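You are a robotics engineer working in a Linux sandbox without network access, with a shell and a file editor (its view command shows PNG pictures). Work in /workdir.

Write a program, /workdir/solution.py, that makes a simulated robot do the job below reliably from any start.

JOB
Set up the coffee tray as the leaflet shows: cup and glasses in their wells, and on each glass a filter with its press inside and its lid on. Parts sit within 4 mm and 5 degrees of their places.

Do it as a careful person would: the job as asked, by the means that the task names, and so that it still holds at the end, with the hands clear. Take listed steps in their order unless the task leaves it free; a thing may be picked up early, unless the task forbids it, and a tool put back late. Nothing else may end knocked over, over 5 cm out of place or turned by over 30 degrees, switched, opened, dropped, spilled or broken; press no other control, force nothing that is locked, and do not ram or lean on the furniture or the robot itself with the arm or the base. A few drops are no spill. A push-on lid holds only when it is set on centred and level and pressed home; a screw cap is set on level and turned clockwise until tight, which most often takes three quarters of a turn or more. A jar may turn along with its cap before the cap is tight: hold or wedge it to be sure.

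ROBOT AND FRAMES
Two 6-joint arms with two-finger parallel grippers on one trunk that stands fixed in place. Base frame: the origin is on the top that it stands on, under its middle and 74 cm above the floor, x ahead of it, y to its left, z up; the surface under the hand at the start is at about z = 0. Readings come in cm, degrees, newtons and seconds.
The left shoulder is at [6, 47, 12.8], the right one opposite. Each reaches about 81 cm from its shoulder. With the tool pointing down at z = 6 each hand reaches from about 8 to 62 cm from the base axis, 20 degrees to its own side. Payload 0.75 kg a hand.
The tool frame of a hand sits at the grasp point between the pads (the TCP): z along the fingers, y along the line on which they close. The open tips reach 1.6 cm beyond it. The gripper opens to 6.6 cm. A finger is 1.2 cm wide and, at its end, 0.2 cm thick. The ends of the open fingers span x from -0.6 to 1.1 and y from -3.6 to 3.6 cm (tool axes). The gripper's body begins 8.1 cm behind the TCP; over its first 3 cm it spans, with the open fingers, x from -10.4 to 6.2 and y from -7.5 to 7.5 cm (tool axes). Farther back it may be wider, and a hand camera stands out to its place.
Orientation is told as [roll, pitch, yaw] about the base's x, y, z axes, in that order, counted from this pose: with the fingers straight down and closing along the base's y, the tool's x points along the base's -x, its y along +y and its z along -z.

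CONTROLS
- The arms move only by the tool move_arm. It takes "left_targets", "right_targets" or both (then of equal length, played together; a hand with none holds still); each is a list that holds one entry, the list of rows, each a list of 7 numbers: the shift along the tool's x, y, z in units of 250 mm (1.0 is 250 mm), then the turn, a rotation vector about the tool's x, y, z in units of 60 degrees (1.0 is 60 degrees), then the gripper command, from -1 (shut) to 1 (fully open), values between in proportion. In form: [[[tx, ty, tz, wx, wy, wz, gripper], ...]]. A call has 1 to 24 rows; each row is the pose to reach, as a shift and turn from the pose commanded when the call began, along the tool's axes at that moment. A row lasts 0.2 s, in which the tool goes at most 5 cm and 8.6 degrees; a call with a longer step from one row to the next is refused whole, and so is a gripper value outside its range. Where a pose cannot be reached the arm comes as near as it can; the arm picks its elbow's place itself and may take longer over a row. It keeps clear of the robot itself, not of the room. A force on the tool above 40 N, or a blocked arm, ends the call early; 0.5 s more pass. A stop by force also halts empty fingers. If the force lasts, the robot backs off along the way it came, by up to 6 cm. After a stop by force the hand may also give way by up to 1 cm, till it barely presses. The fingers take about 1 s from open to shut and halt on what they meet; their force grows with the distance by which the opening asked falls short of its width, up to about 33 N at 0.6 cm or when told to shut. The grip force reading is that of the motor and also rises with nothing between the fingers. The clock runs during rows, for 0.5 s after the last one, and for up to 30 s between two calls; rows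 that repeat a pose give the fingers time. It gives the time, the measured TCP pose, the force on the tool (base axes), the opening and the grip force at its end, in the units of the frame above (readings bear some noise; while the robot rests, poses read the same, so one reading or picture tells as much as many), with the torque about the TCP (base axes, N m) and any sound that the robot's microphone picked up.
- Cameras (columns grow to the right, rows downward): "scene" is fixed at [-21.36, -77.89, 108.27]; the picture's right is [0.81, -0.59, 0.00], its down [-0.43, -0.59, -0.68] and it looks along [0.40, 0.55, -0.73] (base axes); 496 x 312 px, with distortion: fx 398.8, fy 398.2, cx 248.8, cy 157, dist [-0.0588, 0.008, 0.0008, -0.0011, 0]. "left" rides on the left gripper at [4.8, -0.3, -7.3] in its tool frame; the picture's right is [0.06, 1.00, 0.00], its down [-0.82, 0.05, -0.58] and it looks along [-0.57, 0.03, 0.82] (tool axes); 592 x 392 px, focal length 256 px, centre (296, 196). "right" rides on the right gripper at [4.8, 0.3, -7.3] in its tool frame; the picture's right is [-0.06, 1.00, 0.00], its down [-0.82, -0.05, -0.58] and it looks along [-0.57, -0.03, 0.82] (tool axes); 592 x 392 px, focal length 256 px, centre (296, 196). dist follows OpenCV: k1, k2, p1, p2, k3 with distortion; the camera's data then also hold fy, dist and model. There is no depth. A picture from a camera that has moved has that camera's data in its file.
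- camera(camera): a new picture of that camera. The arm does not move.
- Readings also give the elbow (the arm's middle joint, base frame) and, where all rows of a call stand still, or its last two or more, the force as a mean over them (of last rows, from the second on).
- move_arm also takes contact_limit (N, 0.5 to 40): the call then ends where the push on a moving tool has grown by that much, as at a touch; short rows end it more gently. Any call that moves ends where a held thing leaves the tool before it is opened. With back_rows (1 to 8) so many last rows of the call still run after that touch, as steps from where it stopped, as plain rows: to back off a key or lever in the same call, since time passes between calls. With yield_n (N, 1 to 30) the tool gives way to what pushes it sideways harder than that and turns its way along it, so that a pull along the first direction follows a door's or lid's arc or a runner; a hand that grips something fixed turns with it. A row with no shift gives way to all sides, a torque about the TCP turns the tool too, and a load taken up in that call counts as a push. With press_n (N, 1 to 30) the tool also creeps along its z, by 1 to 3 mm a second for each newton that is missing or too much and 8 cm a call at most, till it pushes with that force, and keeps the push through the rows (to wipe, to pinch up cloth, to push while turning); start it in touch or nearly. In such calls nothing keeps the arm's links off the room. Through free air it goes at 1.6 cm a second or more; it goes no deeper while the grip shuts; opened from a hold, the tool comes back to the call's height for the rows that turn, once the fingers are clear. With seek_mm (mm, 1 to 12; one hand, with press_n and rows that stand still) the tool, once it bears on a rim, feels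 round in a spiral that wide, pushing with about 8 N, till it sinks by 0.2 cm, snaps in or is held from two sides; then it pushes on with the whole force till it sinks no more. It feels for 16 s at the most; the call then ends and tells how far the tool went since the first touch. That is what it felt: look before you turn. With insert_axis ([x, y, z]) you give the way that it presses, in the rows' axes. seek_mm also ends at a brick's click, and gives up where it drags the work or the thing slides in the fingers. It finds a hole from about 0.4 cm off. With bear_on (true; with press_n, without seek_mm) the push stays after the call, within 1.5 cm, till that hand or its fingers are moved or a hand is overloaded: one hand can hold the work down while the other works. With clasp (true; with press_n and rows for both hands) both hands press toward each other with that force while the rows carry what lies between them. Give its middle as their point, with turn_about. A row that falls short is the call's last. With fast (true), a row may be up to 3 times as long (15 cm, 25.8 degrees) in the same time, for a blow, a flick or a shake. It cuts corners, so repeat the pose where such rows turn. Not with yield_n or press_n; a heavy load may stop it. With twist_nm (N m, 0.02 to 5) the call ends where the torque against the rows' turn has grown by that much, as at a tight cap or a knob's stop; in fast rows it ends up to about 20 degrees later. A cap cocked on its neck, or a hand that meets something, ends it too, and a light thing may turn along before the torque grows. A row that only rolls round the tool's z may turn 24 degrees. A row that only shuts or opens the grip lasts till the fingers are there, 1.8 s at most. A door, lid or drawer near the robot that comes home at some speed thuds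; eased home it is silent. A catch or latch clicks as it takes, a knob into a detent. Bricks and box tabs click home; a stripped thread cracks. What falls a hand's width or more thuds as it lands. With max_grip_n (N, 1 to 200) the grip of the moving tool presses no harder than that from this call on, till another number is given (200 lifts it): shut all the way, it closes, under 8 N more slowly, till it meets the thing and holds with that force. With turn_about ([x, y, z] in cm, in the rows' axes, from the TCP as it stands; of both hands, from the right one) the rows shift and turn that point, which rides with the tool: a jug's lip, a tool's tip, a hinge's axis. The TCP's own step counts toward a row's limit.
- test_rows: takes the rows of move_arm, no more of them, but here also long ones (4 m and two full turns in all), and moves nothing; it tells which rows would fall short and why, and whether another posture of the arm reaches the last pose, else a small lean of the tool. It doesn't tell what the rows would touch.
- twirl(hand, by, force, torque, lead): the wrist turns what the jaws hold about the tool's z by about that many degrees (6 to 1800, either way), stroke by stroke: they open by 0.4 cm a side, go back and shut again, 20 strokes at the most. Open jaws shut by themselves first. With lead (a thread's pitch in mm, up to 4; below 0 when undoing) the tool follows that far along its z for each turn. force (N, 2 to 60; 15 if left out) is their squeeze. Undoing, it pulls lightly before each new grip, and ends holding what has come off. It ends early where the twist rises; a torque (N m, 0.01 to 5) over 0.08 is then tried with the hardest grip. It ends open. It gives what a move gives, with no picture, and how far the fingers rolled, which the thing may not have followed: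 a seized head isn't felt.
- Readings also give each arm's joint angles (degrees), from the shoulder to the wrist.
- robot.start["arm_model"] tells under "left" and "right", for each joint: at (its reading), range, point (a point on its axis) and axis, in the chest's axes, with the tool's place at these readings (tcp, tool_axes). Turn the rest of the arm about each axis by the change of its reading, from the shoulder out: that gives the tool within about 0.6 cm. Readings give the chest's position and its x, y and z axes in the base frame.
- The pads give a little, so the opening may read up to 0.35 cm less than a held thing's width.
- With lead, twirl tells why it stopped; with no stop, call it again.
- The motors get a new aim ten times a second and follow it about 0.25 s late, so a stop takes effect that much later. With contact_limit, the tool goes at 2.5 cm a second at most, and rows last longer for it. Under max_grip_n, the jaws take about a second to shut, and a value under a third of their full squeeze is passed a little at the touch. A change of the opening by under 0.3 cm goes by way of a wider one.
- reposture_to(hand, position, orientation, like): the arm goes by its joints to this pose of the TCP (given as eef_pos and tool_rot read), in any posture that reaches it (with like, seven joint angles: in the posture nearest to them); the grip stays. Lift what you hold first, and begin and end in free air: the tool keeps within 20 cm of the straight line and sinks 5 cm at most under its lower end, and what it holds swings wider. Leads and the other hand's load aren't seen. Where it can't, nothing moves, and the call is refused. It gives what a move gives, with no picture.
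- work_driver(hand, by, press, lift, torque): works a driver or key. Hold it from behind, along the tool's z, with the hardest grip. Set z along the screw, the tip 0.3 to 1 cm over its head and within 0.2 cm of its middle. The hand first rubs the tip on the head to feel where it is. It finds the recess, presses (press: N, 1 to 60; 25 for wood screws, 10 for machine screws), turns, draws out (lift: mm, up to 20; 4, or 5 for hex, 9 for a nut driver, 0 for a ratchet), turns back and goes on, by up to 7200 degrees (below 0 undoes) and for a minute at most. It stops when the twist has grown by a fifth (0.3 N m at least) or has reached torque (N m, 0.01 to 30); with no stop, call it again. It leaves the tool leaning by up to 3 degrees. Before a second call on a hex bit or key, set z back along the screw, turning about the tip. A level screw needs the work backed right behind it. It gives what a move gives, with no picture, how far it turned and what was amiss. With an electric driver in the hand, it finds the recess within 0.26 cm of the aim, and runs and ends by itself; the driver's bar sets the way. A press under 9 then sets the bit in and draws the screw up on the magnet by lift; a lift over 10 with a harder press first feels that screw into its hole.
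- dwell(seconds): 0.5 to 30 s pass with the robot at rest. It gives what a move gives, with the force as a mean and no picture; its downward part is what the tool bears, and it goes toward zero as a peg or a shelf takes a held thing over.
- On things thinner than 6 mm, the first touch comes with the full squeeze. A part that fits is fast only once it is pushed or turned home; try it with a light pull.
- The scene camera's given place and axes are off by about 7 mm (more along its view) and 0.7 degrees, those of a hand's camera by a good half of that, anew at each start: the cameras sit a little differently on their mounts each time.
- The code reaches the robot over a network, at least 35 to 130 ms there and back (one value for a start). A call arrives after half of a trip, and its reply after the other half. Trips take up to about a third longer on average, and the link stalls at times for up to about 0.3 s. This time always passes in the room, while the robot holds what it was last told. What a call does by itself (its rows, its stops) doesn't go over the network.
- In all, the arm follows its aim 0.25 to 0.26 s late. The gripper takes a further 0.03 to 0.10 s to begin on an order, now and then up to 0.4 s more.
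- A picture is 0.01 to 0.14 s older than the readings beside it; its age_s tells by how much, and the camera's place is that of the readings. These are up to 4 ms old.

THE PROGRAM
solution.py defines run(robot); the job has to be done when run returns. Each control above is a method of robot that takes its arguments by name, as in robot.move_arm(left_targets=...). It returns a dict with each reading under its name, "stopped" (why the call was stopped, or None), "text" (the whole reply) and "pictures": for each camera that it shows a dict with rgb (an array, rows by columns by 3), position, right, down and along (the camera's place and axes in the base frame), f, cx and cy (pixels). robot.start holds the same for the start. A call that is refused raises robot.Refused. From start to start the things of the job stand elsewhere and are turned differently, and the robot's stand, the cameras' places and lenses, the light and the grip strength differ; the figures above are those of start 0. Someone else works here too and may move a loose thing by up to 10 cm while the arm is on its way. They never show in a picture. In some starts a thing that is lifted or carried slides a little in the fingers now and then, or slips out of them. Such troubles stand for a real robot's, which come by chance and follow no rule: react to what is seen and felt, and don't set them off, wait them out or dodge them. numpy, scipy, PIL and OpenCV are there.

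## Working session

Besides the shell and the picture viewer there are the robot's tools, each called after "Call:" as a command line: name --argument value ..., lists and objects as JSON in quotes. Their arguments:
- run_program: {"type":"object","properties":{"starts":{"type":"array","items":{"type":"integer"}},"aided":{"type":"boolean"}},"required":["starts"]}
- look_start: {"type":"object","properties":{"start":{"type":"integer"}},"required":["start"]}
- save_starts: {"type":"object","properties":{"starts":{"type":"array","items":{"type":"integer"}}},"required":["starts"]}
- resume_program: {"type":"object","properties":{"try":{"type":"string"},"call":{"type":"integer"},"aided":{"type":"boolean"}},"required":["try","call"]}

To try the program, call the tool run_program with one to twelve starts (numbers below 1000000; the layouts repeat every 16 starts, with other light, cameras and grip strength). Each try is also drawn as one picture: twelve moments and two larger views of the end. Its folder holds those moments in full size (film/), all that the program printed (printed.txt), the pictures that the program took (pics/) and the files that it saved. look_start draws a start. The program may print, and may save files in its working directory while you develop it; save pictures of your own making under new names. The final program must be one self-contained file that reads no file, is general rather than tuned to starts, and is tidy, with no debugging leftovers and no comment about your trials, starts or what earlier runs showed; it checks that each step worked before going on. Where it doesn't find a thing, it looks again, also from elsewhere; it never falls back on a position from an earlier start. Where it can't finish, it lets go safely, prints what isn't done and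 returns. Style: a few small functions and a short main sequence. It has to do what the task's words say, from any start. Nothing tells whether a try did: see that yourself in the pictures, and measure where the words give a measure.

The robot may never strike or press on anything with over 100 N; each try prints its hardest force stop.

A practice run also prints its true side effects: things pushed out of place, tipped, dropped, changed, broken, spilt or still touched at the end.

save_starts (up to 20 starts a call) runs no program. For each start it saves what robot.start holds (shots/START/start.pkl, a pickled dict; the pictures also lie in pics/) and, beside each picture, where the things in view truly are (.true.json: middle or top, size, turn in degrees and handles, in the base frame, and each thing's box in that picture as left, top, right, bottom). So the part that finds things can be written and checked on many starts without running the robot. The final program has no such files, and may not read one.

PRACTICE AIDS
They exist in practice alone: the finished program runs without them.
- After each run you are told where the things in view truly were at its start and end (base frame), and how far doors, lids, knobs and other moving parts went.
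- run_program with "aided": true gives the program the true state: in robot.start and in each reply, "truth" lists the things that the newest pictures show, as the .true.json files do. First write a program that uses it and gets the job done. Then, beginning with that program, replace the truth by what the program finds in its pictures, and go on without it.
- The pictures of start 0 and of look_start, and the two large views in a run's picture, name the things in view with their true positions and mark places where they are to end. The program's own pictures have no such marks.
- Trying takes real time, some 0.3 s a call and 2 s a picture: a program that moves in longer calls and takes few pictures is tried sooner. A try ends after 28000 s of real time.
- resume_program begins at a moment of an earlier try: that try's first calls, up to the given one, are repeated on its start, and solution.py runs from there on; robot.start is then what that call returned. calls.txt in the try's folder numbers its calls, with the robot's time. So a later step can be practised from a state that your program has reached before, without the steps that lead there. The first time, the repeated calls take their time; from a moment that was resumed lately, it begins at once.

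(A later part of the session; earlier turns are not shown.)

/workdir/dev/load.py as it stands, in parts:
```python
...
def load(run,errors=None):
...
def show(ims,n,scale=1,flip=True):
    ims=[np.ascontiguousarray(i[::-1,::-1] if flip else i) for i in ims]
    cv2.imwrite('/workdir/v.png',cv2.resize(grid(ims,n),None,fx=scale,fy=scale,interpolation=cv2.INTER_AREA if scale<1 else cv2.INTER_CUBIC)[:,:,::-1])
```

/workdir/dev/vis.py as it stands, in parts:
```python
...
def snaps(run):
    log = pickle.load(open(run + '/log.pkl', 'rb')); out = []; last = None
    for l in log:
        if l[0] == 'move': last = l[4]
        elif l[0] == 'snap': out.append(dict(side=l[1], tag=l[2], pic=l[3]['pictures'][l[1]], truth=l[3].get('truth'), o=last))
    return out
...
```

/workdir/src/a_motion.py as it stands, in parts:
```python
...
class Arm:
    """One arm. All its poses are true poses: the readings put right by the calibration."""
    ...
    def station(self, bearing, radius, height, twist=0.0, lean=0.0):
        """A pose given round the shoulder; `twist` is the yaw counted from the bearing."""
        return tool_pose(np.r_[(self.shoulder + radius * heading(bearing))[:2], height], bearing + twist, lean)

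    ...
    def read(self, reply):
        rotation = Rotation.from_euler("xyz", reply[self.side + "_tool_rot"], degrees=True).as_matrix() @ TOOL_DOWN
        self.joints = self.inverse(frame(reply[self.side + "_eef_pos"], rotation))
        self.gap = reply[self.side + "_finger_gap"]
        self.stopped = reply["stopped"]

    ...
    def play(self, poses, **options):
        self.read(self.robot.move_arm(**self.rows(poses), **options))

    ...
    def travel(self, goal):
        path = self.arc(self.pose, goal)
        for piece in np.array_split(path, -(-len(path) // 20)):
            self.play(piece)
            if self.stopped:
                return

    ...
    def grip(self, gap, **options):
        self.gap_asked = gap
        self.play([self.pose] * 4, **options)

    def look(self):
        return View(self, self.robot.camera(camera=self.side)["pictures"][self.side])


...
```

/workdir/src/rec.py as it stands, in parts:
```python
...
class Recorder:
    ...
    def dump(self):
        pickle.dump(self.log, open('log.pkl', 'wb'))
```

```bash
cd /workdir && cat src/b_vision.py src/d_tray.py src/rec.py dev/load.py dev/e5.py dev/t1.py dev/vis.py
```

```text
# ---------------------------------------------------------------- pictures

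LIGHT, GREY, GREEN = 0, 1, 2      # the layers of a picture: log brightness, log blue/red, log green/red
EDGE_STRENGTH = 0.05
FINGER = np.array([[-0.6, 0.0, 1.6], [0.6, 0.0, 1.6], [-0.6, 0.2, 1.6], [0.6, 0.2, 1.6],
                   [-1.4, 0.0, -6.0], [2.0, 0.0, -4.0], [-1.4, 3.0, -6.0], [2.0, 2.6, -3.0]])


class View:
    """One picture of a hand camera."""

    def __init__(self, arm, picture):
        self.arm, self.gap = arm, arm.gap
        self.joints = arm.inverse(camera_pose(picture) @ np.linalg.inv(arm.mount))
        self.focal, self.centre = picture["f"], np.array([picture["cx"], picture["cy"]]) - 0.5
        self.rgb = picture["rgb"]
        red, green, blue = np.moveaxis(np.log(cv2.GaussianBlur(picture["rgb"].astype(np.float32), (0, 0), 0.7) + 12), 2, 0)
        self.layers = np.dstack([green, blue - red, green - red])
        self.hidden = np.zeros(red.shape, np.uint8)
        for side in (1, -1):
            self.hide(apply(self.tool(), (FINGER + [0, self.gap / 2, 0]) * [1, side, 1]), 6)

    def tool(self, errors=None):
        return self.arm.forward(self.joints + (self.arm.errors if errors is None else errors)[:6])

    def camera(self, errors=None):
        return self.tool(errors) @ self.arm.mount @ nudge((self.arm.errors if errors is None else errors)[6:])

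    def project(self, points, camera=None):
        camera = self.camera() if camera is None else camera
        local = (points - camera[:3, 3]) @ camera[:3, :3]
        return self.focal * local[..., :2] / np.maximum(local[..., 2:], 0.3) + self.centre

    def hide(self, points, margin):
        """Leave out what lies behind the convex body that these points span."""
        hull = cv2.convexHull(np.round(self.project(points)).astype(np.int32))
        cv2.fillConvexPoly(self.hidden, hull, 1)
        cv2.polylines(self.hidden, [hull], True, 1, 2 * margin)

    def sample(self, pixels):
        """The layers at these pixels, and whether each is in plain sight."""
        pixels = pixels.astype(np.float32)
        values = cv2.remap(self.layers, pixels, None, cv2.INTER_LINEAR, borderMode=cv2.BORDER_REPLICATE)
        return values, cv2.remap(self.hidden, pixels, None, cv2.INTER_NEAREST, borderValue=1) == 0

    def from_above(self, xs, ys, height):
        """The picture laid on the level plane at this height; rows go along y, columns along x."""
        return self.sample(self.project(np.dstack([*np.meshgrid(xs, ys), np.full((len(ys), len(xs)), height)])))


# An outline is an array of rows [point, direction, contrast]. The contrast weighs the layers so that their sum
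# grows from the left of the direction to its right, which for a ring is from the inside to the outside.

def ring(radius, height, contrast, centre=(0.0, 0.0), count=48):
    angles = np.linspace(0, 2 * np.pi, count, endpoint=False)
    c, s, zero = np.cos(angles), np.sin(angles), np.zeros(count)
    return np.c_[centre[0] + radius * c, centre[1] + radius * s, zero + height, -s, c, zero, np.tile(contrast, (count, 1))]


def line(start, end, contrast, count):
    along = np.subtract(end, start) / np.linalg.norm(np.subtract(end, start))
    return np.c_[np.linspace(start, end, count), np.tile([*along, *contrast], (count, 1))]


def placed(outline, pose):
    return np.c_[apply(pose, outline[:, :3]), outline[:, 3:6] @ pose[:3, :3].T, outline[:, 6:]]


def find_edges(view, camera, outline, reach):
    """For each point of the outline the best edge within `reach` pixels: its pixel, normal, strength and visibility."""
    pixels = view.project(outline[:, :3], camera)
    along = view.project(outline[:, :3] + 0.01 * outline[:, 3:6], camera) - pixels
    along /= np.linalg.norm(along, axis=1, keepdims=True) + 1e-9
    normals = along[:, ::-1] * [-1, 1]
    steps = np.arange(-reach - 1.5, reach + 1.6, 0.5)
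    lines = pixels[:, None] + steps[:, None] * normals[:, None]
    samples = [view.sample(lines + aside * along[:, None]) for aside in (0, -1.2, 1.2)]
    profile = np.einsum("nsk,nk->ns", sum(values for values, _ in samples) / 3, outline[:, 6:])
    in_sight = samples[0][1]
    rise = np.where(in_sight[:, 4:] & in_sight[:, :-4], profile[:, 4:] - profile[:, :-4], 0)
    best = 1 + (rise * (1 - 0.4 * (steps[2:-2] / (reach + 0.5)) ** 2))[:, 1:-1].argmax(1)
    before, peak, after = (rise[np.arange(len(rise)), best + k] for k in (-1, 0, 1))
    offset = steps[2:-2][best] + 0.5 * np.clip((after - before) / (2 * np.maximum(2 * peak - before - after, 1e-6)), -1, 1)
    return pixels + offset[:, None] * normals, normals, peak, in_sight[:, len(steps) // 2]


def fit(sights, start, spread, reaches, prior=None):
    """Find the numbers x that lay outlines on the edges in pictures. `sights(x)` lists (view, camera pose, outline,
    which of its points face the camera); `spread` is how far x is expected from `prior`.
    Returns x, the number of points that lie on an edge and the number in sight."""
    x, spread = np.array(start, float), np.array(spread, float)
    prior = x.copy() if prior is None else prior
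    for reach in reaches:
        def pixels(x):
            return np.vstack([view.project(outline[:, :3], camera) for view, camera, outline, _ in sights(x)])
        now = sights(x)
        found = [find_edges(view, camera, outline, reach) for view, camera, outline, _ in now]
        edges, normals, strength, seen = (np.concatenate(column) for column in zip(*found))
        seen &= np.concatenate([facing for *_, facing in now])
        trust = seen * np.clip(strength / EDGE_STRENGTH - 0.5, 0, 1)
        base = pixels(x)
        slopes = np.array([((pixels(x + 1e-3 * unit) - base) * normals).sum(1) for unit in np.diag(spread)]).T * 1e3
        gaps, step = ((edges - base) * normals).sum(1), np.zeros(len(x))
        for scale in np.geomspace(reach, max(0.15 * reach, 0.4), 5):
            weights = trust / (1 + ((gaps - slopes @ step) / scale) ** 2) ** 2 / max(2 * scale, 1.5) ** 2
            step = np.linalg.solve(slopes.T @ (slopes * weights[:, None]) + np.eye(len(x)),
                                   slopes.T @ (weights * gaps) - (x - prior) / spread)
        x = x + step * spread
    return x, int(np.sum((np.abs(gaps - slopes @ step) < 0.8) & (trust > 0.5))), int(seen.sum())


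# ---------------------------------------------------------------- the tray, and calibrating the arms on it

TRAY_HALF, TRAY_TOP = np.array([14.5, 7.0]), 1.6
WELLS = {"cup": [((0.0, -2.8), 1.82)], "glass": [((8.5, 1.0), 2.55), ((-8.5, 1.0), 2.55)]}
ERROR_SPREAD = np.r_[1.5, 1.0, 1.0, 2.5, 1.5, 2.5, 0.3, 0.3, 0.7, 0.4, 0.4, 0.4]


def tray_outline():
    wells = [ring(radius, TRAY_TOP, (0.5, 0, 0), centre) for kind in WELLS.values() for centre, radius in kind]
    sides = []
    for quarter in range(4):
        length, out = TRAY_HALF[quarter % 2] - 1.5, TRAY_HALF[1 - quarter % 2]
        for height in (TRAY_TOP, 0.0):
            side = line((-length, -out, height), (length, -out, height), (0.2, 0, 0.5), int(2.5 * length))
            sides.append(placed(side, frame(np.zeros(3), turn("z", 90 * quarter))))
    return np.vstack(wells + sides), np.repeat([False, True], [sum(map(len, wells)), sum(map(len, sides))])


TRAY_OUTLINE, TRAY_SIDES = tray_outline()


def tray_pose(tray):
    return frame([tray[0], tray[1], 0], turn("z", tray[2]))


def tray_sight(view, camera, tray):
    """A side that is turned to the camera stands out by its foot, one turned away by its upper edge."""
    outline = placed(TRAY_OUTLINE, tray_pose(tray))
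    towards = np.sum((camera[:3, 3] - outline[:, :3]) * np.cross(outline[:, 3:6], UP), axis=1)
    return view, camera, outline, ~TRAY_SIDES | np.where(outline[:, 2] > 0, towards < 0, towards > 2)


def spot_tray(views):
    """The tray's rough middle and turn, by its red wood; None if there is nothing like it."""
    xs, ys = np.arange(0, 70, 0.5), np.arange(-45, 45, 0.5)
    votes, looks = 0, 0
    for view in views:
        values, seen = view.from_above(xs, ys, TRAY_TOP)
        if seen.sum() > 500:
            values = values - np.median(values[seen], axis=0)
            weight = seen / np.sum((np.dstack(np.meshgrid(xs, ys)) - view.camera()[:2, 3]) ** 2 + 200, axis=2)
            votes += weight * np.clip(-values[..., GREEN] / 0.12, 0, 1) * (values[..., LIGHT] < -0.15)
            looks += weight
    redness = np.where(looks > 0, votes / (looks + 1e-9) - 0.35, 0).astype(np.float32)
    offsets = np.dstack(np.meshgrid(*2 * [np.arange(-20, 20.1, 0.5)]))
    best = (0.25, None)
    for yaw in range(0, 180, 3):
        beyond = (np.abs(offsets @ turn("z", yaw)[:2, :2]) - TRAY_HALF).max(2)
        kernel = (beyond < 0) - 0.7 * ((beyond > 0) & (beyond < 2.5))
        _, score, _, (i, j) = cv2.minMaxLoc(cv2.filter2D(redness, -1, kernel / np.sum(beyond < 0), borderType=cv2.BORDER_CONSTANT))
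        if score > best[0]:
            best = (score, np.array([xs[i], ys[j], yaw]))
    return best[1]


def calibrate_arm(arm, views, tray, reaches):
    """The arm's errors and the tray's place that agree best with these views, and the share of edges that fit."""
    def sights(x):
        return [tray_sight(view, view.camera(x[:12]), x[12:]) for view in views]
    x, good, seen = fit(sights, np.r_[arm.errors, tray], np.r_[ERROR_SPREAD, 5, 5, 10], reaches, np.r_[np.zeros(12), tray])
    return x[:12], x[12:], good / max(seen, 1)

import pickle
class Recorder:
    def __init__(self, robot):
        self._r = robot; self.start = robot.start; self.Refused = robot.Refused; self.log = [('start', {}, robot.start)]; self.tag = ''
        self.truth = robot.start.get('truth')
    def __getattr__(self, name):
        f = getattr(self._r, name)
        def call(**kw):
            o = f(**kw); self.log.append((name, dict(kw, tag=self.tag), o)); self.truth = o.get('truth', self.truth); return o
        return call
    def dump(self):
        pickle.dump(self.log, open('log.pkl', 'wb'))
import sys,pickle,types,glob,time
for f in sorted(glob.glob('/workdir/src/[a-g]_*.py')): exec(compile(open(f).read(),f,'exec'))
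np.set_printoptions(precision=2,suppress=True,linewidth=170,sign=' ')
RUNS=sorted(glob.glob('/workdir/runs/006_*')+glob.glob('/workdir/runs/009_*'),key=lambda r:int(r.split('start')[1]))
def load(run,errors=None):
    log=pickle.load(open(run+'/log.pkl','rb')); rb=types.SimpleNamespace(start=log[0][2])
    arms={s:Arm(rb,s) for s in ('left','right')}; views=[]
    if errors is not None:
        for s in arms: arms[s].errors=errors[s]
    for i,(name,kw,o) in enumerate(log[1:]):
        if name=='move_arm':
            for a in arms.values(): a.read(o)
        if name=='camera':
            v=View(arms[kw['camera']],o['pictures'][kw['camera']]); v.tag=kw['tag']; v.truth=o.get('truth'); v.call=i+1; v.rgb=o['pictures'][kw['camera']]['rgb']; views.append(v)
    return arms,views
def truth(views,name):
    out={}
    for v in views:
        for t in v.truth:
            if t['name']==name: out[tuple(t['centre'])]=t
    return list(out.values())
def grid(ims,n):
    ims=list(ims)
    while len(ims)%n: ims.append(0*ims[0])
    return np.vstack([np.hstack(ims[i:i+n]) for i in range(0,len(ims),n)])
def show(ims,n,scale=1,flip=True):
    ims=[np.ascontiguousarray(i[::-1,::-1] if flip else i) for i in ims]
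    cv2.imwrite('/workdir/v.png',cv2.resize(grid(ims,n),None,fx=scale,fy=scale,interpolation=cv2.INTER_AREA if scale<1 else cv2.INTER_CUBIC)[:,:,::-1])
class View:
    def __init__(s, a, p): pass
def run(robot):
    robot = Recorder(robot)
    try: body(robot)
    finally: robot.dump()
def body(robot):
    arms = [Arm(robot, 'left'), Arm(robot, 'right')]
    for a in arms: a.travel(a.station(0, 24, 29, 0, 0))
    seen = {}
    def note():
        for t in robot.truth: seen[t['name'], round(t['centre'][0] / 2), round(t['centre'][1] / 2)] = t
    for a in arms:
        robot.tag = 'survey'
        for r, bs in ((21, (0, 30, 60, 90)), (40, (80, 60, 40, 20, 0))):
            for b in bs:
                a.travel(a.station(a.sign * b, r, 28, 0, -12 if r < 30 else 0)); a.look(); note()
        tray = [t for t in seen.values() if t['name'] == 'coffee tray'][0]; c = np.array(tray['centre'])
        b = a.bearing(c); R = np.hypot(*(c - a.shoulder)[:2])
        robot.tag = 'calib'
        for back, z, tw, lean in ((6, 19, 0, 0), (4, 13, 65, 0), (10, 12, 0, 18), (4, 13, -65, 0), (9, 17, 0, -14)):
            r = R - back
            while not a.can_reach(a.station(b, r, z, tw, lean)): r -= 1
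            a.travel(a.station(b, r, z, tw, lean)); a.look()
        a.travel(a.station(b, 40, 17))
        robot.tag = 'hover'; n = []
        for t in sorted(seen.values(), key=lambda t: -a.sign * a.bearing(t['centre'])):
            c = np.array(t['centre'])
            if t['name'] in ('leaflet', 'coffee tray') or c[1] * a.sign > 0: continue
            b = a.bearing(c); R = np.hypot(*(c - a.shoulder)[:2]); lean = 0 if R < 54 else 20
            top = t['foot_top_z'][1]
            a.travel(a.station(b, max(min(R, 42), 20), 17, 0, lean))
            for z in (max(top + 8, 13), top + 3.5):
                g = a.station(b, R - (z - top) * np.tan(np.radians(lean)), z, 0, lean)
                if not a.can_reach(g): print('skip', t['name']); continue
                a.travel(g); a.look()
            a.travel(a.station(b, max(min(R, 42), 20), 17, 0, lean))
        a.travel(a.station(0, 24, 29, 0, 0))
    print([(l[2]['time'], l[2]['stopped'], [v for k, v in l[2].items() if 'out of' in k]) for l in robot.log if l[0] == 'move_arm' and (l[2]['stopped'] or 'out of' in l[2]['text'])][:3])
exec(open('dev/load.py').read())
FINGER[:,0]+=np.sign(FINGER[:,0])*.4; FINGER[:4,2]+=.3; FINGER[[0,1,4,5],1]-=.4
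res={}
for r in RUNS:
    arms,views=load(r); t=truth(views,'coffee tray')[0]; res[r]={}
    for s,a in arms.items():
        t0=time.time(); tr=spot_tray([v for v in views if v.tag=='survey' and v.arm is a])
        cv=[v for v in views if v.tag=='calib' and v.arm is a]; c=[]
        for flip in (0,180):
            a.errors=np.zeros(12)
            a.errors,t1,sh=calibrate_arm(a,cv[:1],tr+[0,0,flip],(24,20,16,12,8,5,3))
            e,t2,sh2=calibrate_arm(a,cv,t1,(16,10,6,4,2,2)); c.append((sh2,sh,e,t2))
        sh2,sh,e,t2=max(c,key=lambda c:c[0]); a.errors=e; res[r][s]=e
        print(r[-7:],s[0],np.round(tr-[*t['centre'][:2],t['yaw']],1),'%.2f %.2f (%.2f)'%(sh,sh2,min(k[0] for k in c)),e,np.round(wrap(t2-[*t['centre'][:2],t['yaw']]),1),'%.1f'%(time.time()-t0))
pickle.dump(res,open('dev/err1.pkl','wb'))
import numpy as np, cv2, pickle
from scipy.spatial.transform import Rotation as Rot
from scipy.ndimage import map_coordinates
from scipy.optimize import least_squares
class Cam:
    def __init__(s, pic):
        s.rgb = pic['rgb']; s.p = np.array(pic['position'], float)
        s.R = np.array([pic['right'], pic['down'], pic['along']], float).T
        u,_,v=np.linalg.svd(s.R); s.R=u@v
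        s.f = pic['f']; s.c = np.array([pic['cx'] - .5, pic['cy'] - .5])
    def moved(s, x):
        import copy
        c = copy.copy(s); c.p = s.p + x[:3]; c.R = Rot.from_rotvec(x[3:6], degrees=True).as_matrix() @ s.R
        return c
    def proj(s, P):
        X = (np.asarray(P) - s.p) @ s.R
        return s.f * X[..., :2] / np.maximum(X[..., 2:], .5) + s.c
    def ray(s, uv):
        uv = np.asarray(uv, float)
        return np.concatenate([(uv - s.c) / s.f, np.ones(uv.shape[:-1] + (1,))], -1) @ s.R.T
    def hit(s, uv, z):
        d = s.ray(uv); return s.p + d * ((z - s.p[2]) / d[..., 2:])
def circle(c, r, n=60):
    a = np.linspace(0, 2 * np.pi, n, endpoint=False)
    return np.asarray(c) + r * np.c_[np.cos(a), np.sin(a), 0 * a], np.c_[-np.sin(a), np.cos(a), 0 * a]
def snaps(run):
    log = pickle.load(open(run + '/log.pkl', 'rb')); out = []; last = None
    for l in log:
        if l[0] == 'move': last = l[4]
        elif l[0] == 'snap': out.append(dict(side=l[1], tag=l[2], pic=l[3]['pictures'][l[1]], truth=l[3].get('truth'), o=last))
    return out
def rectify(cam, z, x0, x1, y0, y1, res, M=None):
    X, Y = np.meshgrid(np.arange(x0, x1, res), np.arange(y1, y0, -res))
    P = np.stack([X, Y, np.full_like(X, z)], -1)
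    if M is not None: P = P @ M[0].T + M[1]
    uv = cam.proj(P).astype(np.float32)
    return cv2.remap(cam.rgb, uv[..., 0], uv[..., 1], cv2.INTER_CUBIC)
def finger_mask(pic):
    g = cv2.GaussianBlur(pic['rgb'].astype(np.float32), (0, 0), 1.5)
    sat = (g[..., 0] - g[..., 2]) / (g.sum(-1) + 1)
    m = ((sat < 0.06) & (g.max(-1) < 110)).astype(np.uint8)
    n, lab, st, _ = cv2.connectedComponentsWithStats(m)
    keep = np.zeros(n, bool); keep[1:] = st[1:, 4] > 8000
    return cv2.dilate(keep[lab].astype(np.uint8), np.ones((11, 11))) > 0
def find_edges(cam, img, P, T, rng, mask=None, sign=0, wide=1.5):
    uv = cam.proj(P); t = cam.proj(P + .01 * T) - uv; t /= np.linalg.norm(t, axis=1, keepdims=True) + 1e-12
    n = np.c_[t[:, 1], -t[:, 0]]
    out = cam.proj(P + .01 * np.cross(T, [0, 0, 1.])) - uv
    n *= np.sign((out * n).sum(1))[:, None]
    s = np.arange(-rng - 1, rng + 1.01, .25)
    prof = 0
    for w in (-wide, 0, wide):
        q = uv[:, None] + s[None, :, None] * n[:, None] + w * t[:, None]
        prof = prof + map_coordinates(img, [q[..., 1], q[..., 0]], order=1, mode='nearest') / 3
    d = prof[:, 8:] - prof[:, :-8]
    d = np.abs(d) if sign == 0 else d * sign
    k = d.argmax(1); off = s[4:-4][k]; st = d.max(1)
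    e = uv + off[:, None] * n
    H, W = img.shape
    ok = (e[:, 0] > 3) & (e[:, 0] < W - 4) & (e[:, 1] > 3) & (e[:, 1] < H - 4) & (k > 0) & (k < d.shape[1] - 1)
    if mask is not None: ok &= ~mask[np.clip(e[:, 1].astype(int), 0, H - 1), np.clip(e[:, 0].astype(int), 0, W - 1)]
    return e, n, st, ok
def tray_model(g, yaw=0, c=(0, 0)):
    wx, wy, wr, cy, cr = g
    Ps, Ts, K = [], [], []
    for k, (cc, r) in enumerate([((wx, wy, 1.6), wr), ((-wx, wy, 1.6), wr), ((0, cy, 1.6), cr)]):
        P, T = circle(cc, r, 40); Ps.append(P); Ts.append(T); K += [k] * 40
    u = np.linspace(-13, 13, 40); v = np.linspace(-5.5, 5.5, 20)
    for P, T in [(np.c_[u, 0 * u - 7, 0 * u + 1.6], (1, 0, 0)), (np.c_[u, 0 * u + 7, 0 * u + 1.6], (-1, 0, 0)), (np.c_[0 * v + 14.5, v, 0 * v + 1.6], (0, 1, 0)), (np.c_[0 * v - 14.5, v, 0 * v + 1.6], (0, -1, 0))]:
        Ps.append(P); Ts.append(np.tile(T, (len(P), 1))); K += [3] * len(P)
    Rz = Rot.from_euler('z', yaw, degrees=True).as_matrix()
    return np.vstack(Ps) @ Rz.T + [c[0], c[1], 0], np.vstack(Ts) @ Rz.T, np.array(K)
def outline_z(cam, P, T, K):
    """Silhouette: an edge that faces the camera shows its foot."""
    P = P.copy(); out = np.cross(T, [0, 0, 1.])
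    face = ((cam.p - P) * out).sum(1) > 0
    return face
G = np.array([8.5, 1.0, 2.55, -2.8, 1.82])
def fit_cam(cam, im, m, yaw, c, x0, rngs=(10, 6, 3, 2, 2)):
    P, T, K = tray_model(G, yaw, c); x = np.array(x0, float)
    for it, rng in enumerate(rngs):
        cc = cam.moved(x); face = outline_z(cc, P, T, K) & (K == 3)
        e, n, st, ok = find_edges(cc, im, P, T, rng, m, sign=1)
        ok &= (st > 0.06) & ~face
        xs = x.copy()
        f = lambda v: np.r_[((cam.moved(v).proj(P) - e) * n).sum(1)[ok], (v - xs) * (1 if it < 1 else .05)]
        sol = least_squares(f, x, loss='cauchy', f_scale=max(.3, rng / 6)); x = sol.x
    r = sol.fun[:-6]
    return x, (np.abs(r) < .5).sum(), ok.sum(), np.sqrt(np.diag(np.linalg.inv(sol.jac.T @ sol.jac))) * .2
def coarse_cam(cam, im, m, yaw, c):
    P, T, K = tray_model(G, yaw, c); best = (-1, None)
    face = outline_z(cam, P, T, K) & (K == 3); P, T = P[~face], T[~face]
    b = cv2.GaussianBlur(im, (0, 0), 2); N = np.cross(T, [0, 0, 1.])
    for dy in np.arange(-6, 7, 1.5):
        Rz = Rot.from_euler('z', dy, degrees=True).as_matrix(); cc = np.r_[c, 0]
        D = np.stack(np.meshgrid(np.arange(-4, 4.1, .3), np.arange(-4, 4.1, .3), [0]), -1).reshape(-1, 1, 3)
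        Q = (P - cc) @ Rz.T + cc + D; NN = N @ Rz.T * .25
        def s(Q):
            uv = cam.proj(Q); v = map_coordinates(b, [uv[..., 1], uv[..., 0]], order=1, cval=np.nan)
            v[map_coordinates(m.astype(np.uint8), [uv[..., 1], uv[..., 0]], order=0) > 0] = np.nan
            return v
        sc = np.nansum(np.clip(s(Q + NN) - s(Q - NN), -.15, .15), 1); k = sc.argmax()
        if sc[k] > best[0]: best = (sc[k], Rz, D[k, 0])
    _, Rz, d = best
    p = Rz.T @ (cam.p - cc - d) + cc
    return np.r_[p - cam.p, Rot.from_matrix(Rz.T).as_rotvec(degrees=True)]
SH = {'left': np.array([6., 47., 12.8]), 'right': np.array([6., -47., 12.8])}
R0 = np.diag([-1., 1., -1.])
def tool_R(rpy): return Rot.from_euler('xyz', rpy, degrees=True).as_matrix() @ R0
def rot(axis, deg):
    c, s = np.cos(np.radians(deg)), np.sin(np.radians(deg))
    return np.array({'x': [[1, 0, 0], [0, c, -s], [0, s, c]], 'y': [[c, 0, s], [0, 1, 0], [-s, 0, c]], 'z': [[c, -s, 0], [s, c, 0], [0, 0, 1]]}[axis])
def fk(side, q):
    sg = 1 if side == 'right' else -1
    R = rot('z', sg * q[0]) @ rot('y', q[1]); p = SH[side] + R @ [6, 0, 30]
    R = R @ rot('y', q[2] - 90); p = p + R @ [30, 0, 0]
    R = R @ rot('x', sg * q[3]) @ rot('y', q[4]) @ rot('x', sg * q[5]); p = p + R @ [20, 0, 0]
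    return p, R @ np.array([[0, 0, 1.], [0, 1, 0], [-1, 0, 0]])
def ik(side, p, R):
    sg = 1 if side == 'right' else -1
    w = p - 20 * R[:, 2] - SH[side]; az = np.degrees(np.arctan2(w[1], w[0])); r = np.hypot(w[0], w[1]); d = np.linalg.norm(w)
    a, b = np.hypot(6, 30), 30.
    if d > a + b: return None
    el = np.degrees(np.arccos((d * d - a * a - b * b) / (2 * a * b))); up = np.degrees(np.arccos((a * a + d * d - b * b) / (2 * a * d)))
    off = np.degrees(np.arctan2(6, 30))
    q2 = np.degrees(np.arctan2(r, w[2])) - up - off; q3 = el + off
    M = (rot('z', az) @ rot('y', q2 + q3 - 90)).T @ R @ np.array([[0, 0, 1.], [0, 1, 0], [-1, 0, 0]]).T
    e = Rot.from_matrix(M).as_euler('XYX', degrees=True)
    return np.array([sg * az, q2, q3, sg * e[0], e[1], sg * e[2]])
```

View /workdir/start0/pics/000_scene.png

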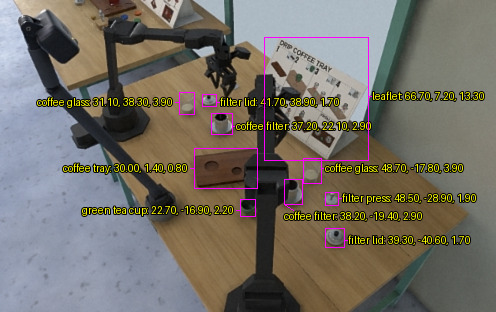

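```bash
cd /workdir && cat > /tmp/a.py <<'E'
exec(open('dev/load.py').read())
arms,views=load('runs/006_start0')
hv=[v for v in views if v.tag=='hover']
print(len(hv))
show([v.rgb for v in hv[:9]],3,1)
E
python3 /tmp/a.py
```

```text
18
```

View /workdir/v.png

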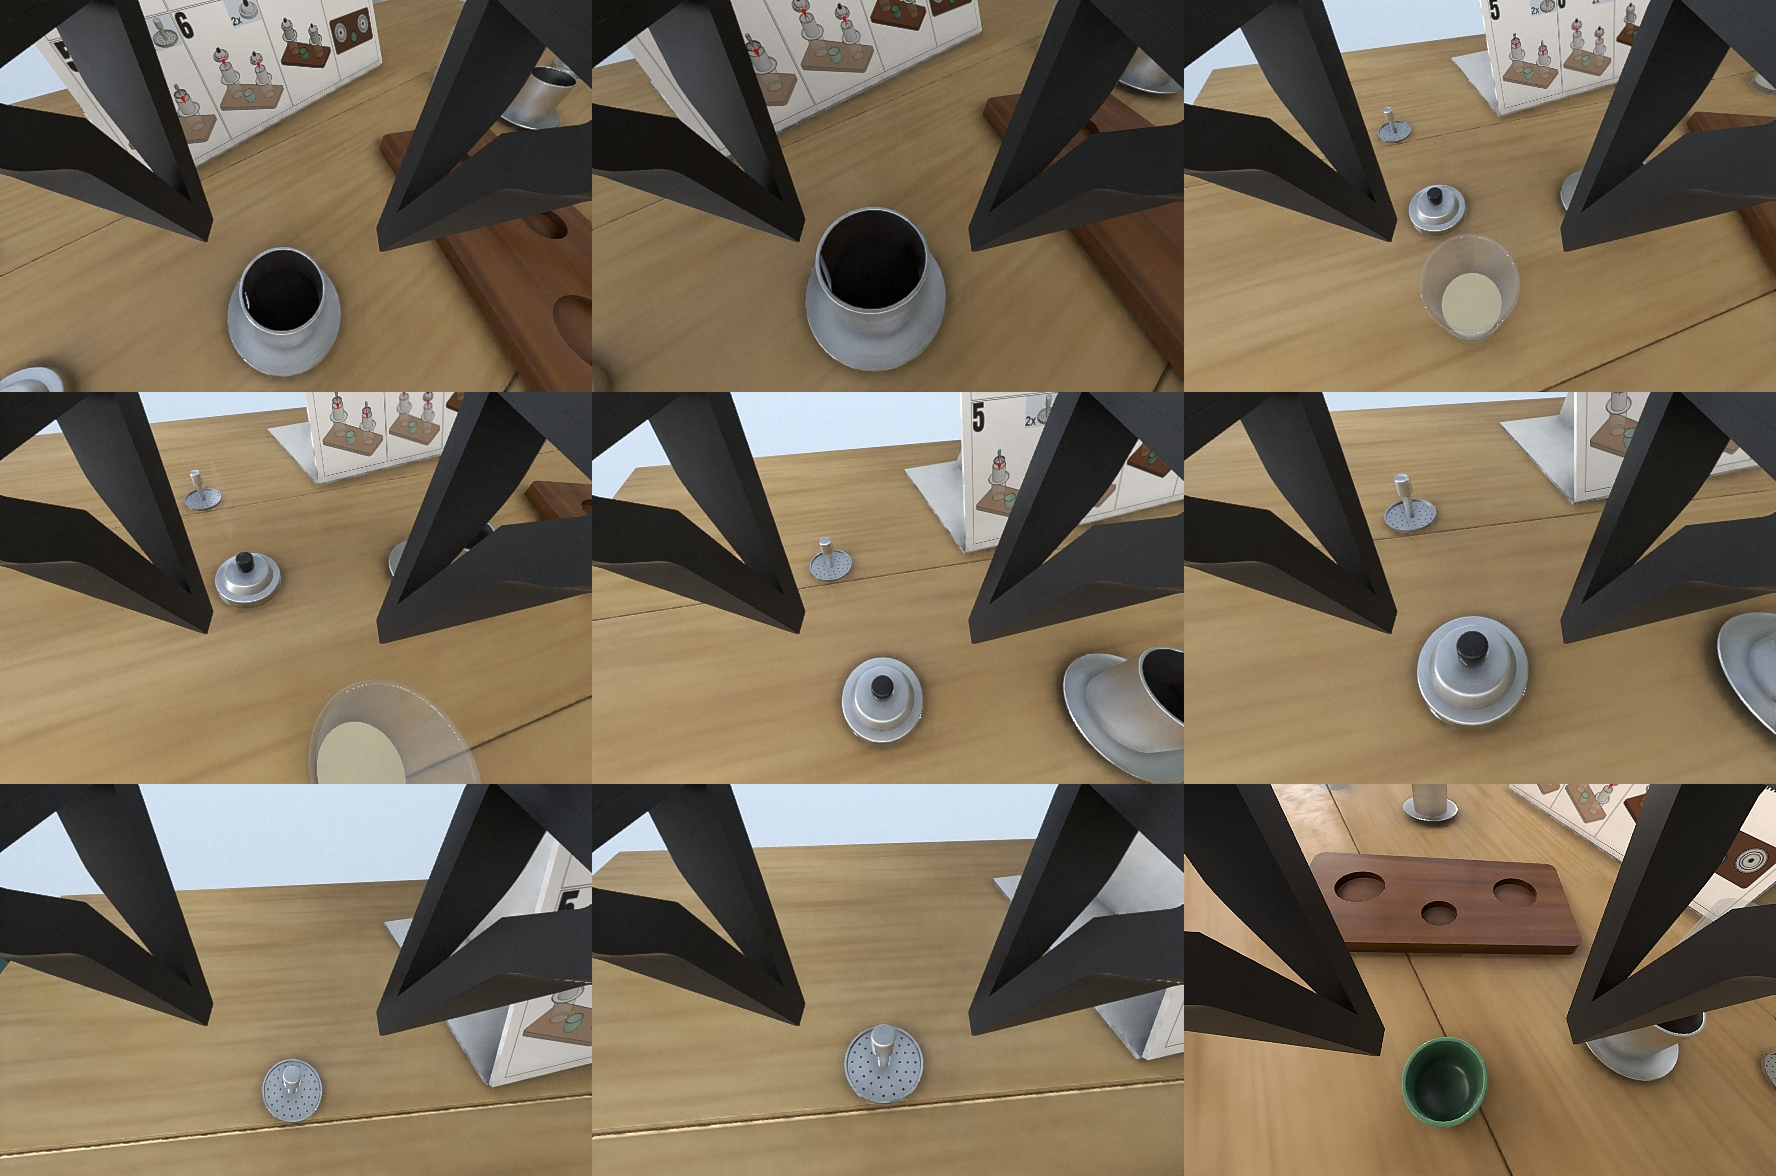

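```bash
cd /workdir && cat > /tmp/a.py <<'E'
exec(open('dev/vis.py').read())
S=snaps('runs/003_start0')
for i,s in enumerate(S): print(i,s['side'],s['tag'],np.round(s['pic']['position'],1),np.round(s['pic']['along'],2))
names={1:'coffee filter',3:'coffee glass',5:'filter lid',7:'filter press',9:'green tea cup',12:'filter lid'}
ims=[]
for i in (1,3,5,7,9,11):
    im=S[i]['pic']['rgb'][::-1,::-1]
    ims.append(cv2.resize(im[130:392,130:462],None,fx=2,fy=2,interpolation=cv2.INTER_CUBIC))
cv2.imwrite('v.png',np.vstack([np.hstack(ims[:3]),np.hstack(ims[3:])])[:,:,::-1])
E
python3 /tmp/a.py
```

```text
0 left filter [24.4 27.8  9.7] [ 0.9  -0.4  -0.16]
1 left filter [24.4 27.7  5.8] [ 0.9  -0.39 -0.17]
2 left glass [17.9 41.6  9.8] [ 0.96 -0.23 -0.18]
3 left glass [18.  41.5  8.8] [ 0.96 -0.22 -0.17]
4 left lid [35.9 50.5  7.7] [ 0.45 -0.88 -0.17]
5 left lid [35.9 50.5  5.2] [ 0.45 -0.88 -0.17]
6 left press [45.5 46.2  7.7] [ 0.91 -0.38 -0.17]
7 left press [45.3 46.3  5.2] [ 0.91 -0.38 -0.18]
8 right cup [ 15.4 -27.    8.7] [ 0.58  0.8  -0.18]
9 right cup [ 15.3 -26.9   5.2] [ 0.6   0.78 -0.17]
10 right cup [ 19.6 -20.7  21.8] [ 0.36  0.47 -0.81]
11 right cup [ 19.9 -20.3  15.8] [ 0.36  0.45 -0.82]
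12 right lid [ 26.5 -42.7   5.3] [ 0.98  0.13 -0.17]
13 right tray [ 26.2 -42.7   8.3] [ 0.97  0.14 -0.19]
14 right tray [ 26.2 -42.5   8.4] [ 0.97  0.15 -0.19]
15 right tray [ 26.1 -42.2   8.4] [ 0.97  0.16 -0.19]
16 right tray [ 26.2 -42.2   8.5] [ 0.97  0.16 -0.19]
17 right tray [ 26.2 -42.2   8.5] [ 0.97  0.17 -0.19]
18 right tray [ 26.2 -42.1   8.5] [ 0.97  0.17 -0.19]
19 right tray [ 26.2 -41.9   8.5] [ 0.97  0.18 -0.19]
20 right tray [ 26.2 -41.9   8.6] [ 0.97  0.18 -0.19]
21 right tray [ 26.2 -41.8   8.5] [ 0.97  0.18 -0.19]
22 right tray [ 26.2 -41.8   8.6] [ 0.96  0.18 -0.19]
23 right tray [ 26.2 -41.8   8.6] [ 0.96  0.18 -0.19]
24 right tray [ 26.2 -41.6   8.6] [ 0.96  0.19 -0.19]
25 right tray [ 26.2 -41.6   8.6] [ 0.96  0.19 -0.19]
26 right tray [ 26.2 -41.6   8.6] [ 0.96  0.19 -0.19]
27 left tray [27.5  6.9 29.4] [ 0.33 -0.47 -0.82]
28 left tray [27.6  6.6 20.5] [ 0.31 -0.46 -0.83]
29 left tray [27.4  7.  16. ] [ 0.32 -0.49 -0.81]
30 left tray [23.2  7.  20.4] [ 0.31 -0.47 -0.83]
31 left tray [27.5 10.9 21.9] [ 0.32 -0.49 -0.81]
32 left tray [25.6  5.4 22.1] [ 0.52 -0.27 -0.81]
33 left tray [25.2  2.6 21.5] [ 0.58  0.04 -0.82]
34 left tray [26.1  0.3 21.4] [ 0.48  0.32 -0.82]
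35 left tray [29.7  7.6 21.2] [ 0.04 -0.58 -0.82]
36 left tray [32.2  7.2 21.2] [-0.26 -0.51 -0.82]
37 left tray [28.6  5.8 28.1] [ 0.17 -0.35 -0.92]
38 left tray [28.6  5.7 27.6] [ 0.16 -0.33 -0.93]
39 left tray [24.6 12.3 19.3] [ 0.41 -0.64 -0.65]
40 left tray [27.2  7.3 22. ] [ 0.33 -0.5  -0.8 ]
```

View /workdir/v.png

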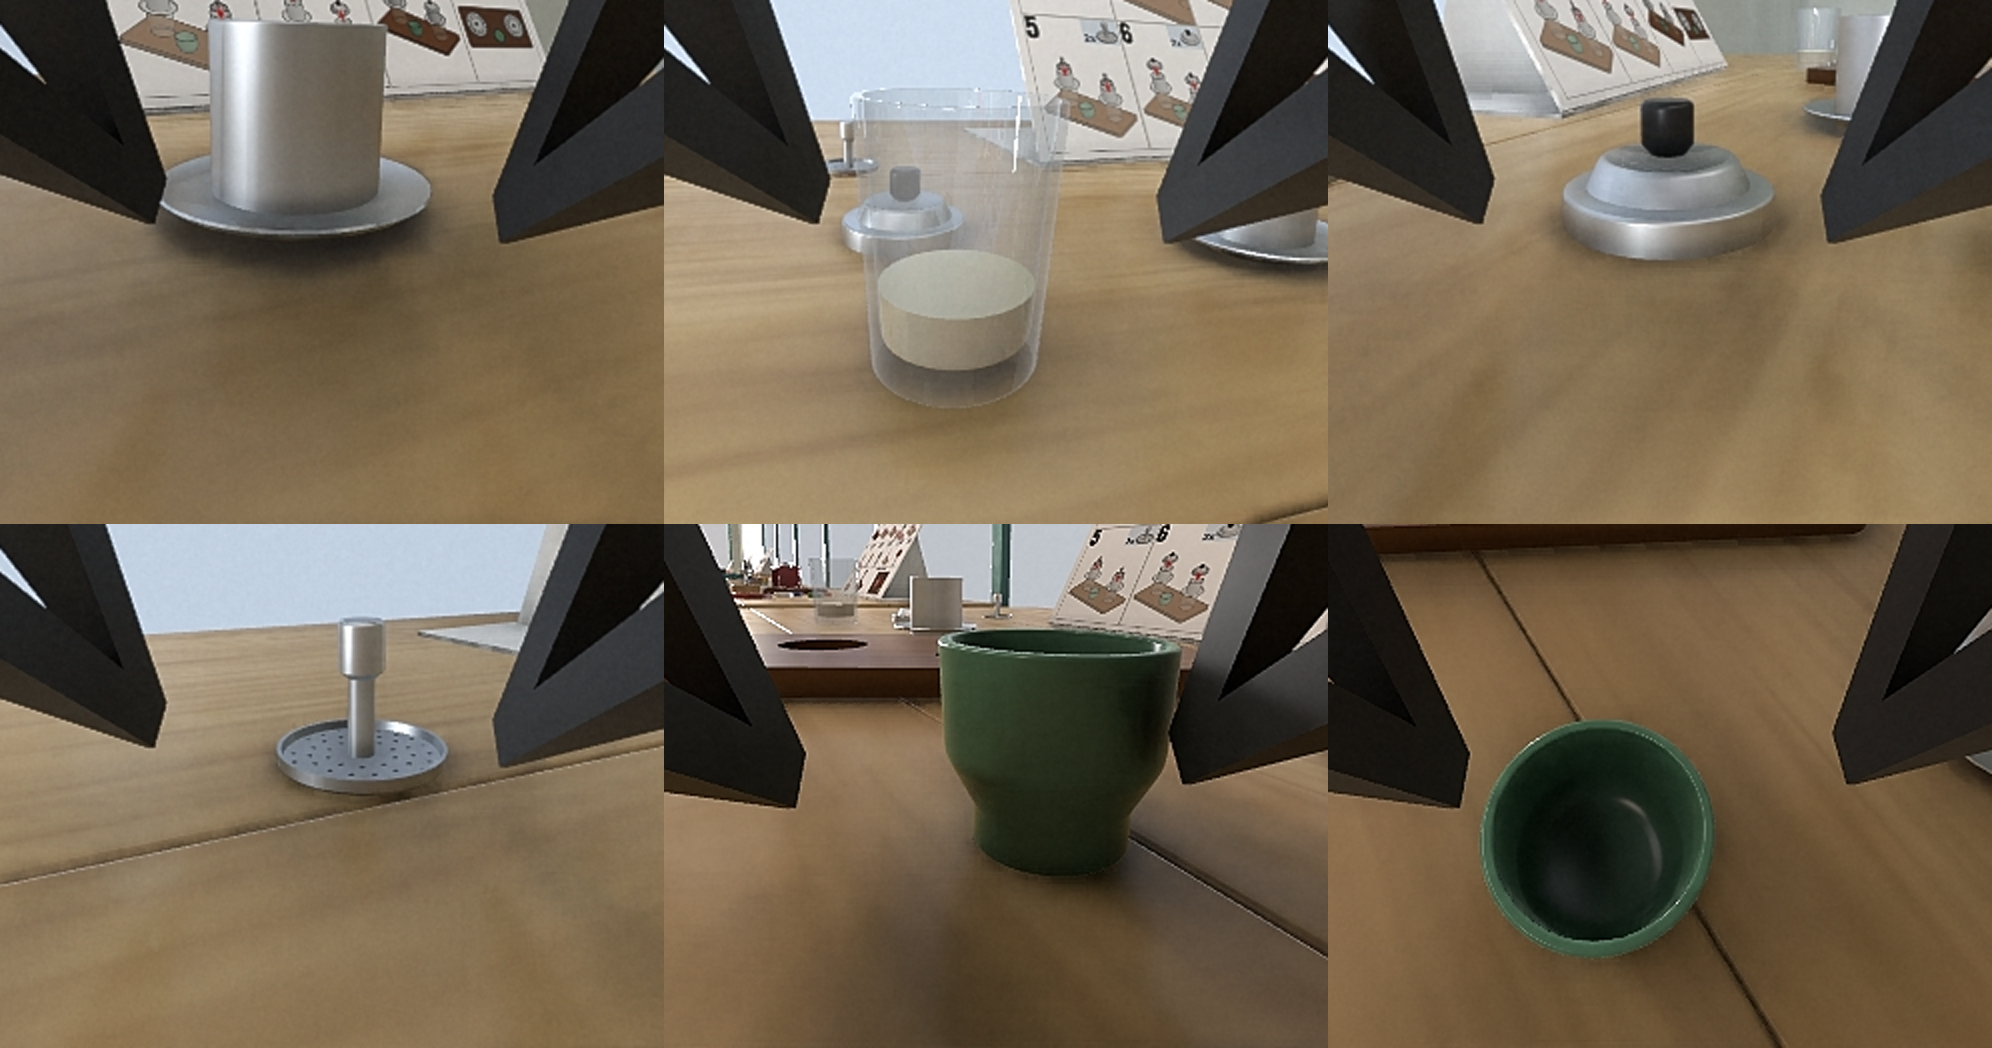

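```bash
cd /workdir && cat > dev/e7.py <<'E'
class View:
    def __init__(s, a, p): pass
def run(robot):
    robot = Recorder(robot)
    try: body(robot)
    finally: robot.dump()
def body(robot):
    arms = [Arm(robot, 'left'), Arm(robot, 'right')]
    for a in arms: a.travel(a.station(0, 24, 29, 0, 0))
    for a in arms:
        a.travel(a.station(-a.sign * 15, 25, 22, 0, -12))
        for g in (6.6, 5.5, 4.4, 3.0, 1.3, 0.0):
            a.grip(g); a.play([a.pose] * 3); robot.tag = 'gap'; a.look(); print(a.gap, end=' ')
        a.grip(6.6)
E
cat src/a_motion.py src/rec.py dev/e7.py > solution.py
python3 - <<'E'
import json,glob,collections
d=collections.defaultdict(set)
for f in glob.glob('/workdir/shots/*/pics/*.true.json'):
    j=json.load(open(f)); j=j if isinstance(j,list) else j.get('things',j)
    for t in j: d[t['name']].add((tuple(t['size']),tuple(t['foot_top_z'])))
for k,v in d.items(): print(k,v)
E
```

```text
coffee tray {((29.0, 14.0, 1.6), (0.0, 1.6))}
coffee glass {((6.0, 6.0, 7.8), (0.0, 7.8))}
coffee filter {((8.3, 8.3, 5.8), (0.0, 5.8))}
filter press {((4.4, 4.4, 3.7), (0.0, 3.7))}
filter lid {((6.0, 6.0, 3.3), (0.0, 3.3))}
green tea cup {((5.0, 5.0, 4.4), (0.0, 4.4))}
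leaflet {((42.0, 19.3, 26.5), (0.0, 26.5))}
```

Call:
run_program --starts '[0,1,9]' --aided true

```text
start 0: the program ran to its end; ended at 48 s after 42 calls; force stops 0; side effects: none; picture: runs/010_start0/film.png
truly, at the start (base frame, cm): coffee tray middle [30.0, 1.4, 0.8], turned -24.0 degrees; coffee glass middle [31.1, 38.3, 3.9], turned -107.0 degrees; coffee filter middle [37.2, 22.1, 2.9], turned 112.0 degrees; filter press middle [56.0, 41.7, 1.9], turned 121.0 degrees; filter lid middle [41.7, 38.9, 1.7], turned 71.0 degrees; coffee glass middle [48.7, -17.8, 3.9], turned 98.0 degrees; coffee filter middle [38.2, -19.4, 2.9], turned -72.0 degrees; filter press middle [48.5, -28.9, 1.9], turned 80.0 degrees; filter lid middle [39.3, -40.6, 1.7], turned 73.0 degrees; green tea cup middle [22.7, -16.9, 2.2], turned 147.0 degrees; leaflet middle [66.7, 7.2, 13.3], turned -83.0 degrees
truly, at the end (base frame, cm): coffee tray middle [30.0, 1.4, 0.8], turned -24.0 degrees; coffee glass middle [31.1, 38.3, 3.9], turned -107.0 degrees; coffee filter middle [37.2, 22.1, 2.9], turned 112.0 degrees; filter press middle [56.0, 41.7, 1.9], turned 121.0 degrees; filter lid middle [41.7, 38.9, 1.7], turned 71.0 degrees; coffee glass middle [48.7, -17.8, 3.9], turned 98.0 degrees; coffee filter middle [38.2, -19.4, 2.9], turned -72.0 degrees; filter press middle [48.5, -28.9, 1.9], turned 80.0 degrees; filter lid middle [39.3, -40.6, 1.7], turned 73.0 degrees; green tea cup middle [22.7, -16.9, 2.2], turned 147.0 degrees
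6.6 5.5 4.4 2.99 1.3 0.0 6.6 5.5 4.4 2.99 1.3 0.0

start 1: the program ran to its end; ended at 49 s after 42 calls; force stops 0; side effects: none; picture: runs/010_start1/film.png
truly, at the start (base frame, cm): coffee tray middle [30.9, -0.6, 0.8], turned -86.0 degrees; coffee glass middle [36.0, 23.1, 3.9], turned 163.0 degrees; coffee filter middle [14.4, 16.3, 2.9], turned -168.0 degrees; filter press middle [44.7, 25.1, 1.9], turned -176.0 degrees; filter lid middle [39.3, 39.1, 1.7], turned 112.0 degrees; coffee glass middle [46.7, -35.6, 3.9], turned 155.0 degrees; coffee filter middle [42.0, -24.2, 2.9], turned -92.0 degrees; filter press middle [45.6, 0.8, 1.9], turned 83.0 degrees; filter lid middle [22.2, -35.6, 1.7], turned -84.0 degrees; green tea cup middle [19.0, -23.7, 2.2], turned -166.0 degrees; leaflet middle [63.4, 5.2, 13.3], turned -95.0 degrees
truly, at the end (base frame, cm): coffee tray middle [30.9, -0.6, 0.8], turned -86.0 degrees; coffee glass middle [36.0, 23.1, 3.9], turned 163.0 degrees; coffee filter middle [14.4, 16.3, 2.9], turned -168.0 degrees; filter press middle [44.7, 25.1, 1.9], turned -176.0 degrees; filter lid middle [39.3, 39.1, 1.7], turned 112.0 degrees; coffee glass middle [46.7, -35.6, 3.9], turned 155.0 degrees; coffee filter middle [42.0, -24.2, 2.9], turned -92.0 degrees; filter press middle [45.6, 0.8, 1.9], turned 83.0 degrees; filter lid middle [22.2, -35.6, 1.7], turned -84.0 degrees; green tea cup middle [19.0, -23.7, 2.2], turned -166.0 degrees
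6.6 5.5 4.4 3.0 1.3 0.0 6.6 5.5 4.4 3.0 1.3 0.0

start 9: the program ran to its end; ended at 48 s after 42 calls; force stops 0; side effects: none; picture: runs/010_start9/film.png
truly, at the start (base frame, cm): coffee tray middle [25.5, 3.5, 0.8], turned -89.0 degrees; coffee glass middle [31.4, 48.9, 3.9], turned -56.0 degrees; coffee filter middle [5.2, 22.5, 2.9], turned 117.0 degrees; filter press middle [37.9, 17.8, 1.9], turned 72.0 degrees; filter lid middle [30.3, 25.9, 1.7], turned 102.0 degrees; coffee glass middle [38.0, -23.0, 3.9], turned -137.0 degrees; coffee filter middle [49.9, -24.7, 2.9], turned 175.0 degrees; filter press middle [29.2, -15.7, 1.9], turned -79.0 degrees; filter lid middle [28.0, -24.2, 1.7], turned -113.0 degrees; green tea cup middle [11.0, -3.1, 2.2], turned 27.0 degrees; leaflet middle [59.2, 2.5, 13.3], turned -90.0 degrees
truly, at the end (base frame, cm): coffee tray middle [25.5, 3.5, 0.8], turned -89.0 degrees; coffee glass middle [31.4, 48.9, 3.9], turned -56.0 degrees; coffee filter middle [5.2, 22.5, 2.9], turned 117.0 degrees; filter press middle [37.9, 17.8, 1.9], turned 72.0 degrees; filter lid middle [30.3, 25.9, 1.7], turned 102.0 degrees; coffee glass middle [38.0, -23.0, 3.9], turned -137.0 degrees; coffee filter middle [49.9, -24.7, 2.9], turned 175.0 degrees; filter press middle [29.2, -15.7, 1.9], turned -79.0 degrees; filter lid middle [28.0, -24.2, 1.7], turned -113.0 degrees; green tea cup middle [11.0, -3.1, 2.2], turned 27.0 degrees
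6.6 5.51 4.4 2.99 1.29 0.0 6.6 5.51 4.4 2.99 1.29 0.0
```

```bash
cd /workdir && cat > /tmp/a.py <<'E'
exec(open('dev/load.py').read())
arms,views=load('runs/010_start1')
ims=[np.clip((v.rgb/255.)**.6*255,0,255).astype(np.uint8) for v in views[6:]]
show(ims,3,1.1)
E
python3 /tmp/a.py
```

```text
(no output)
```

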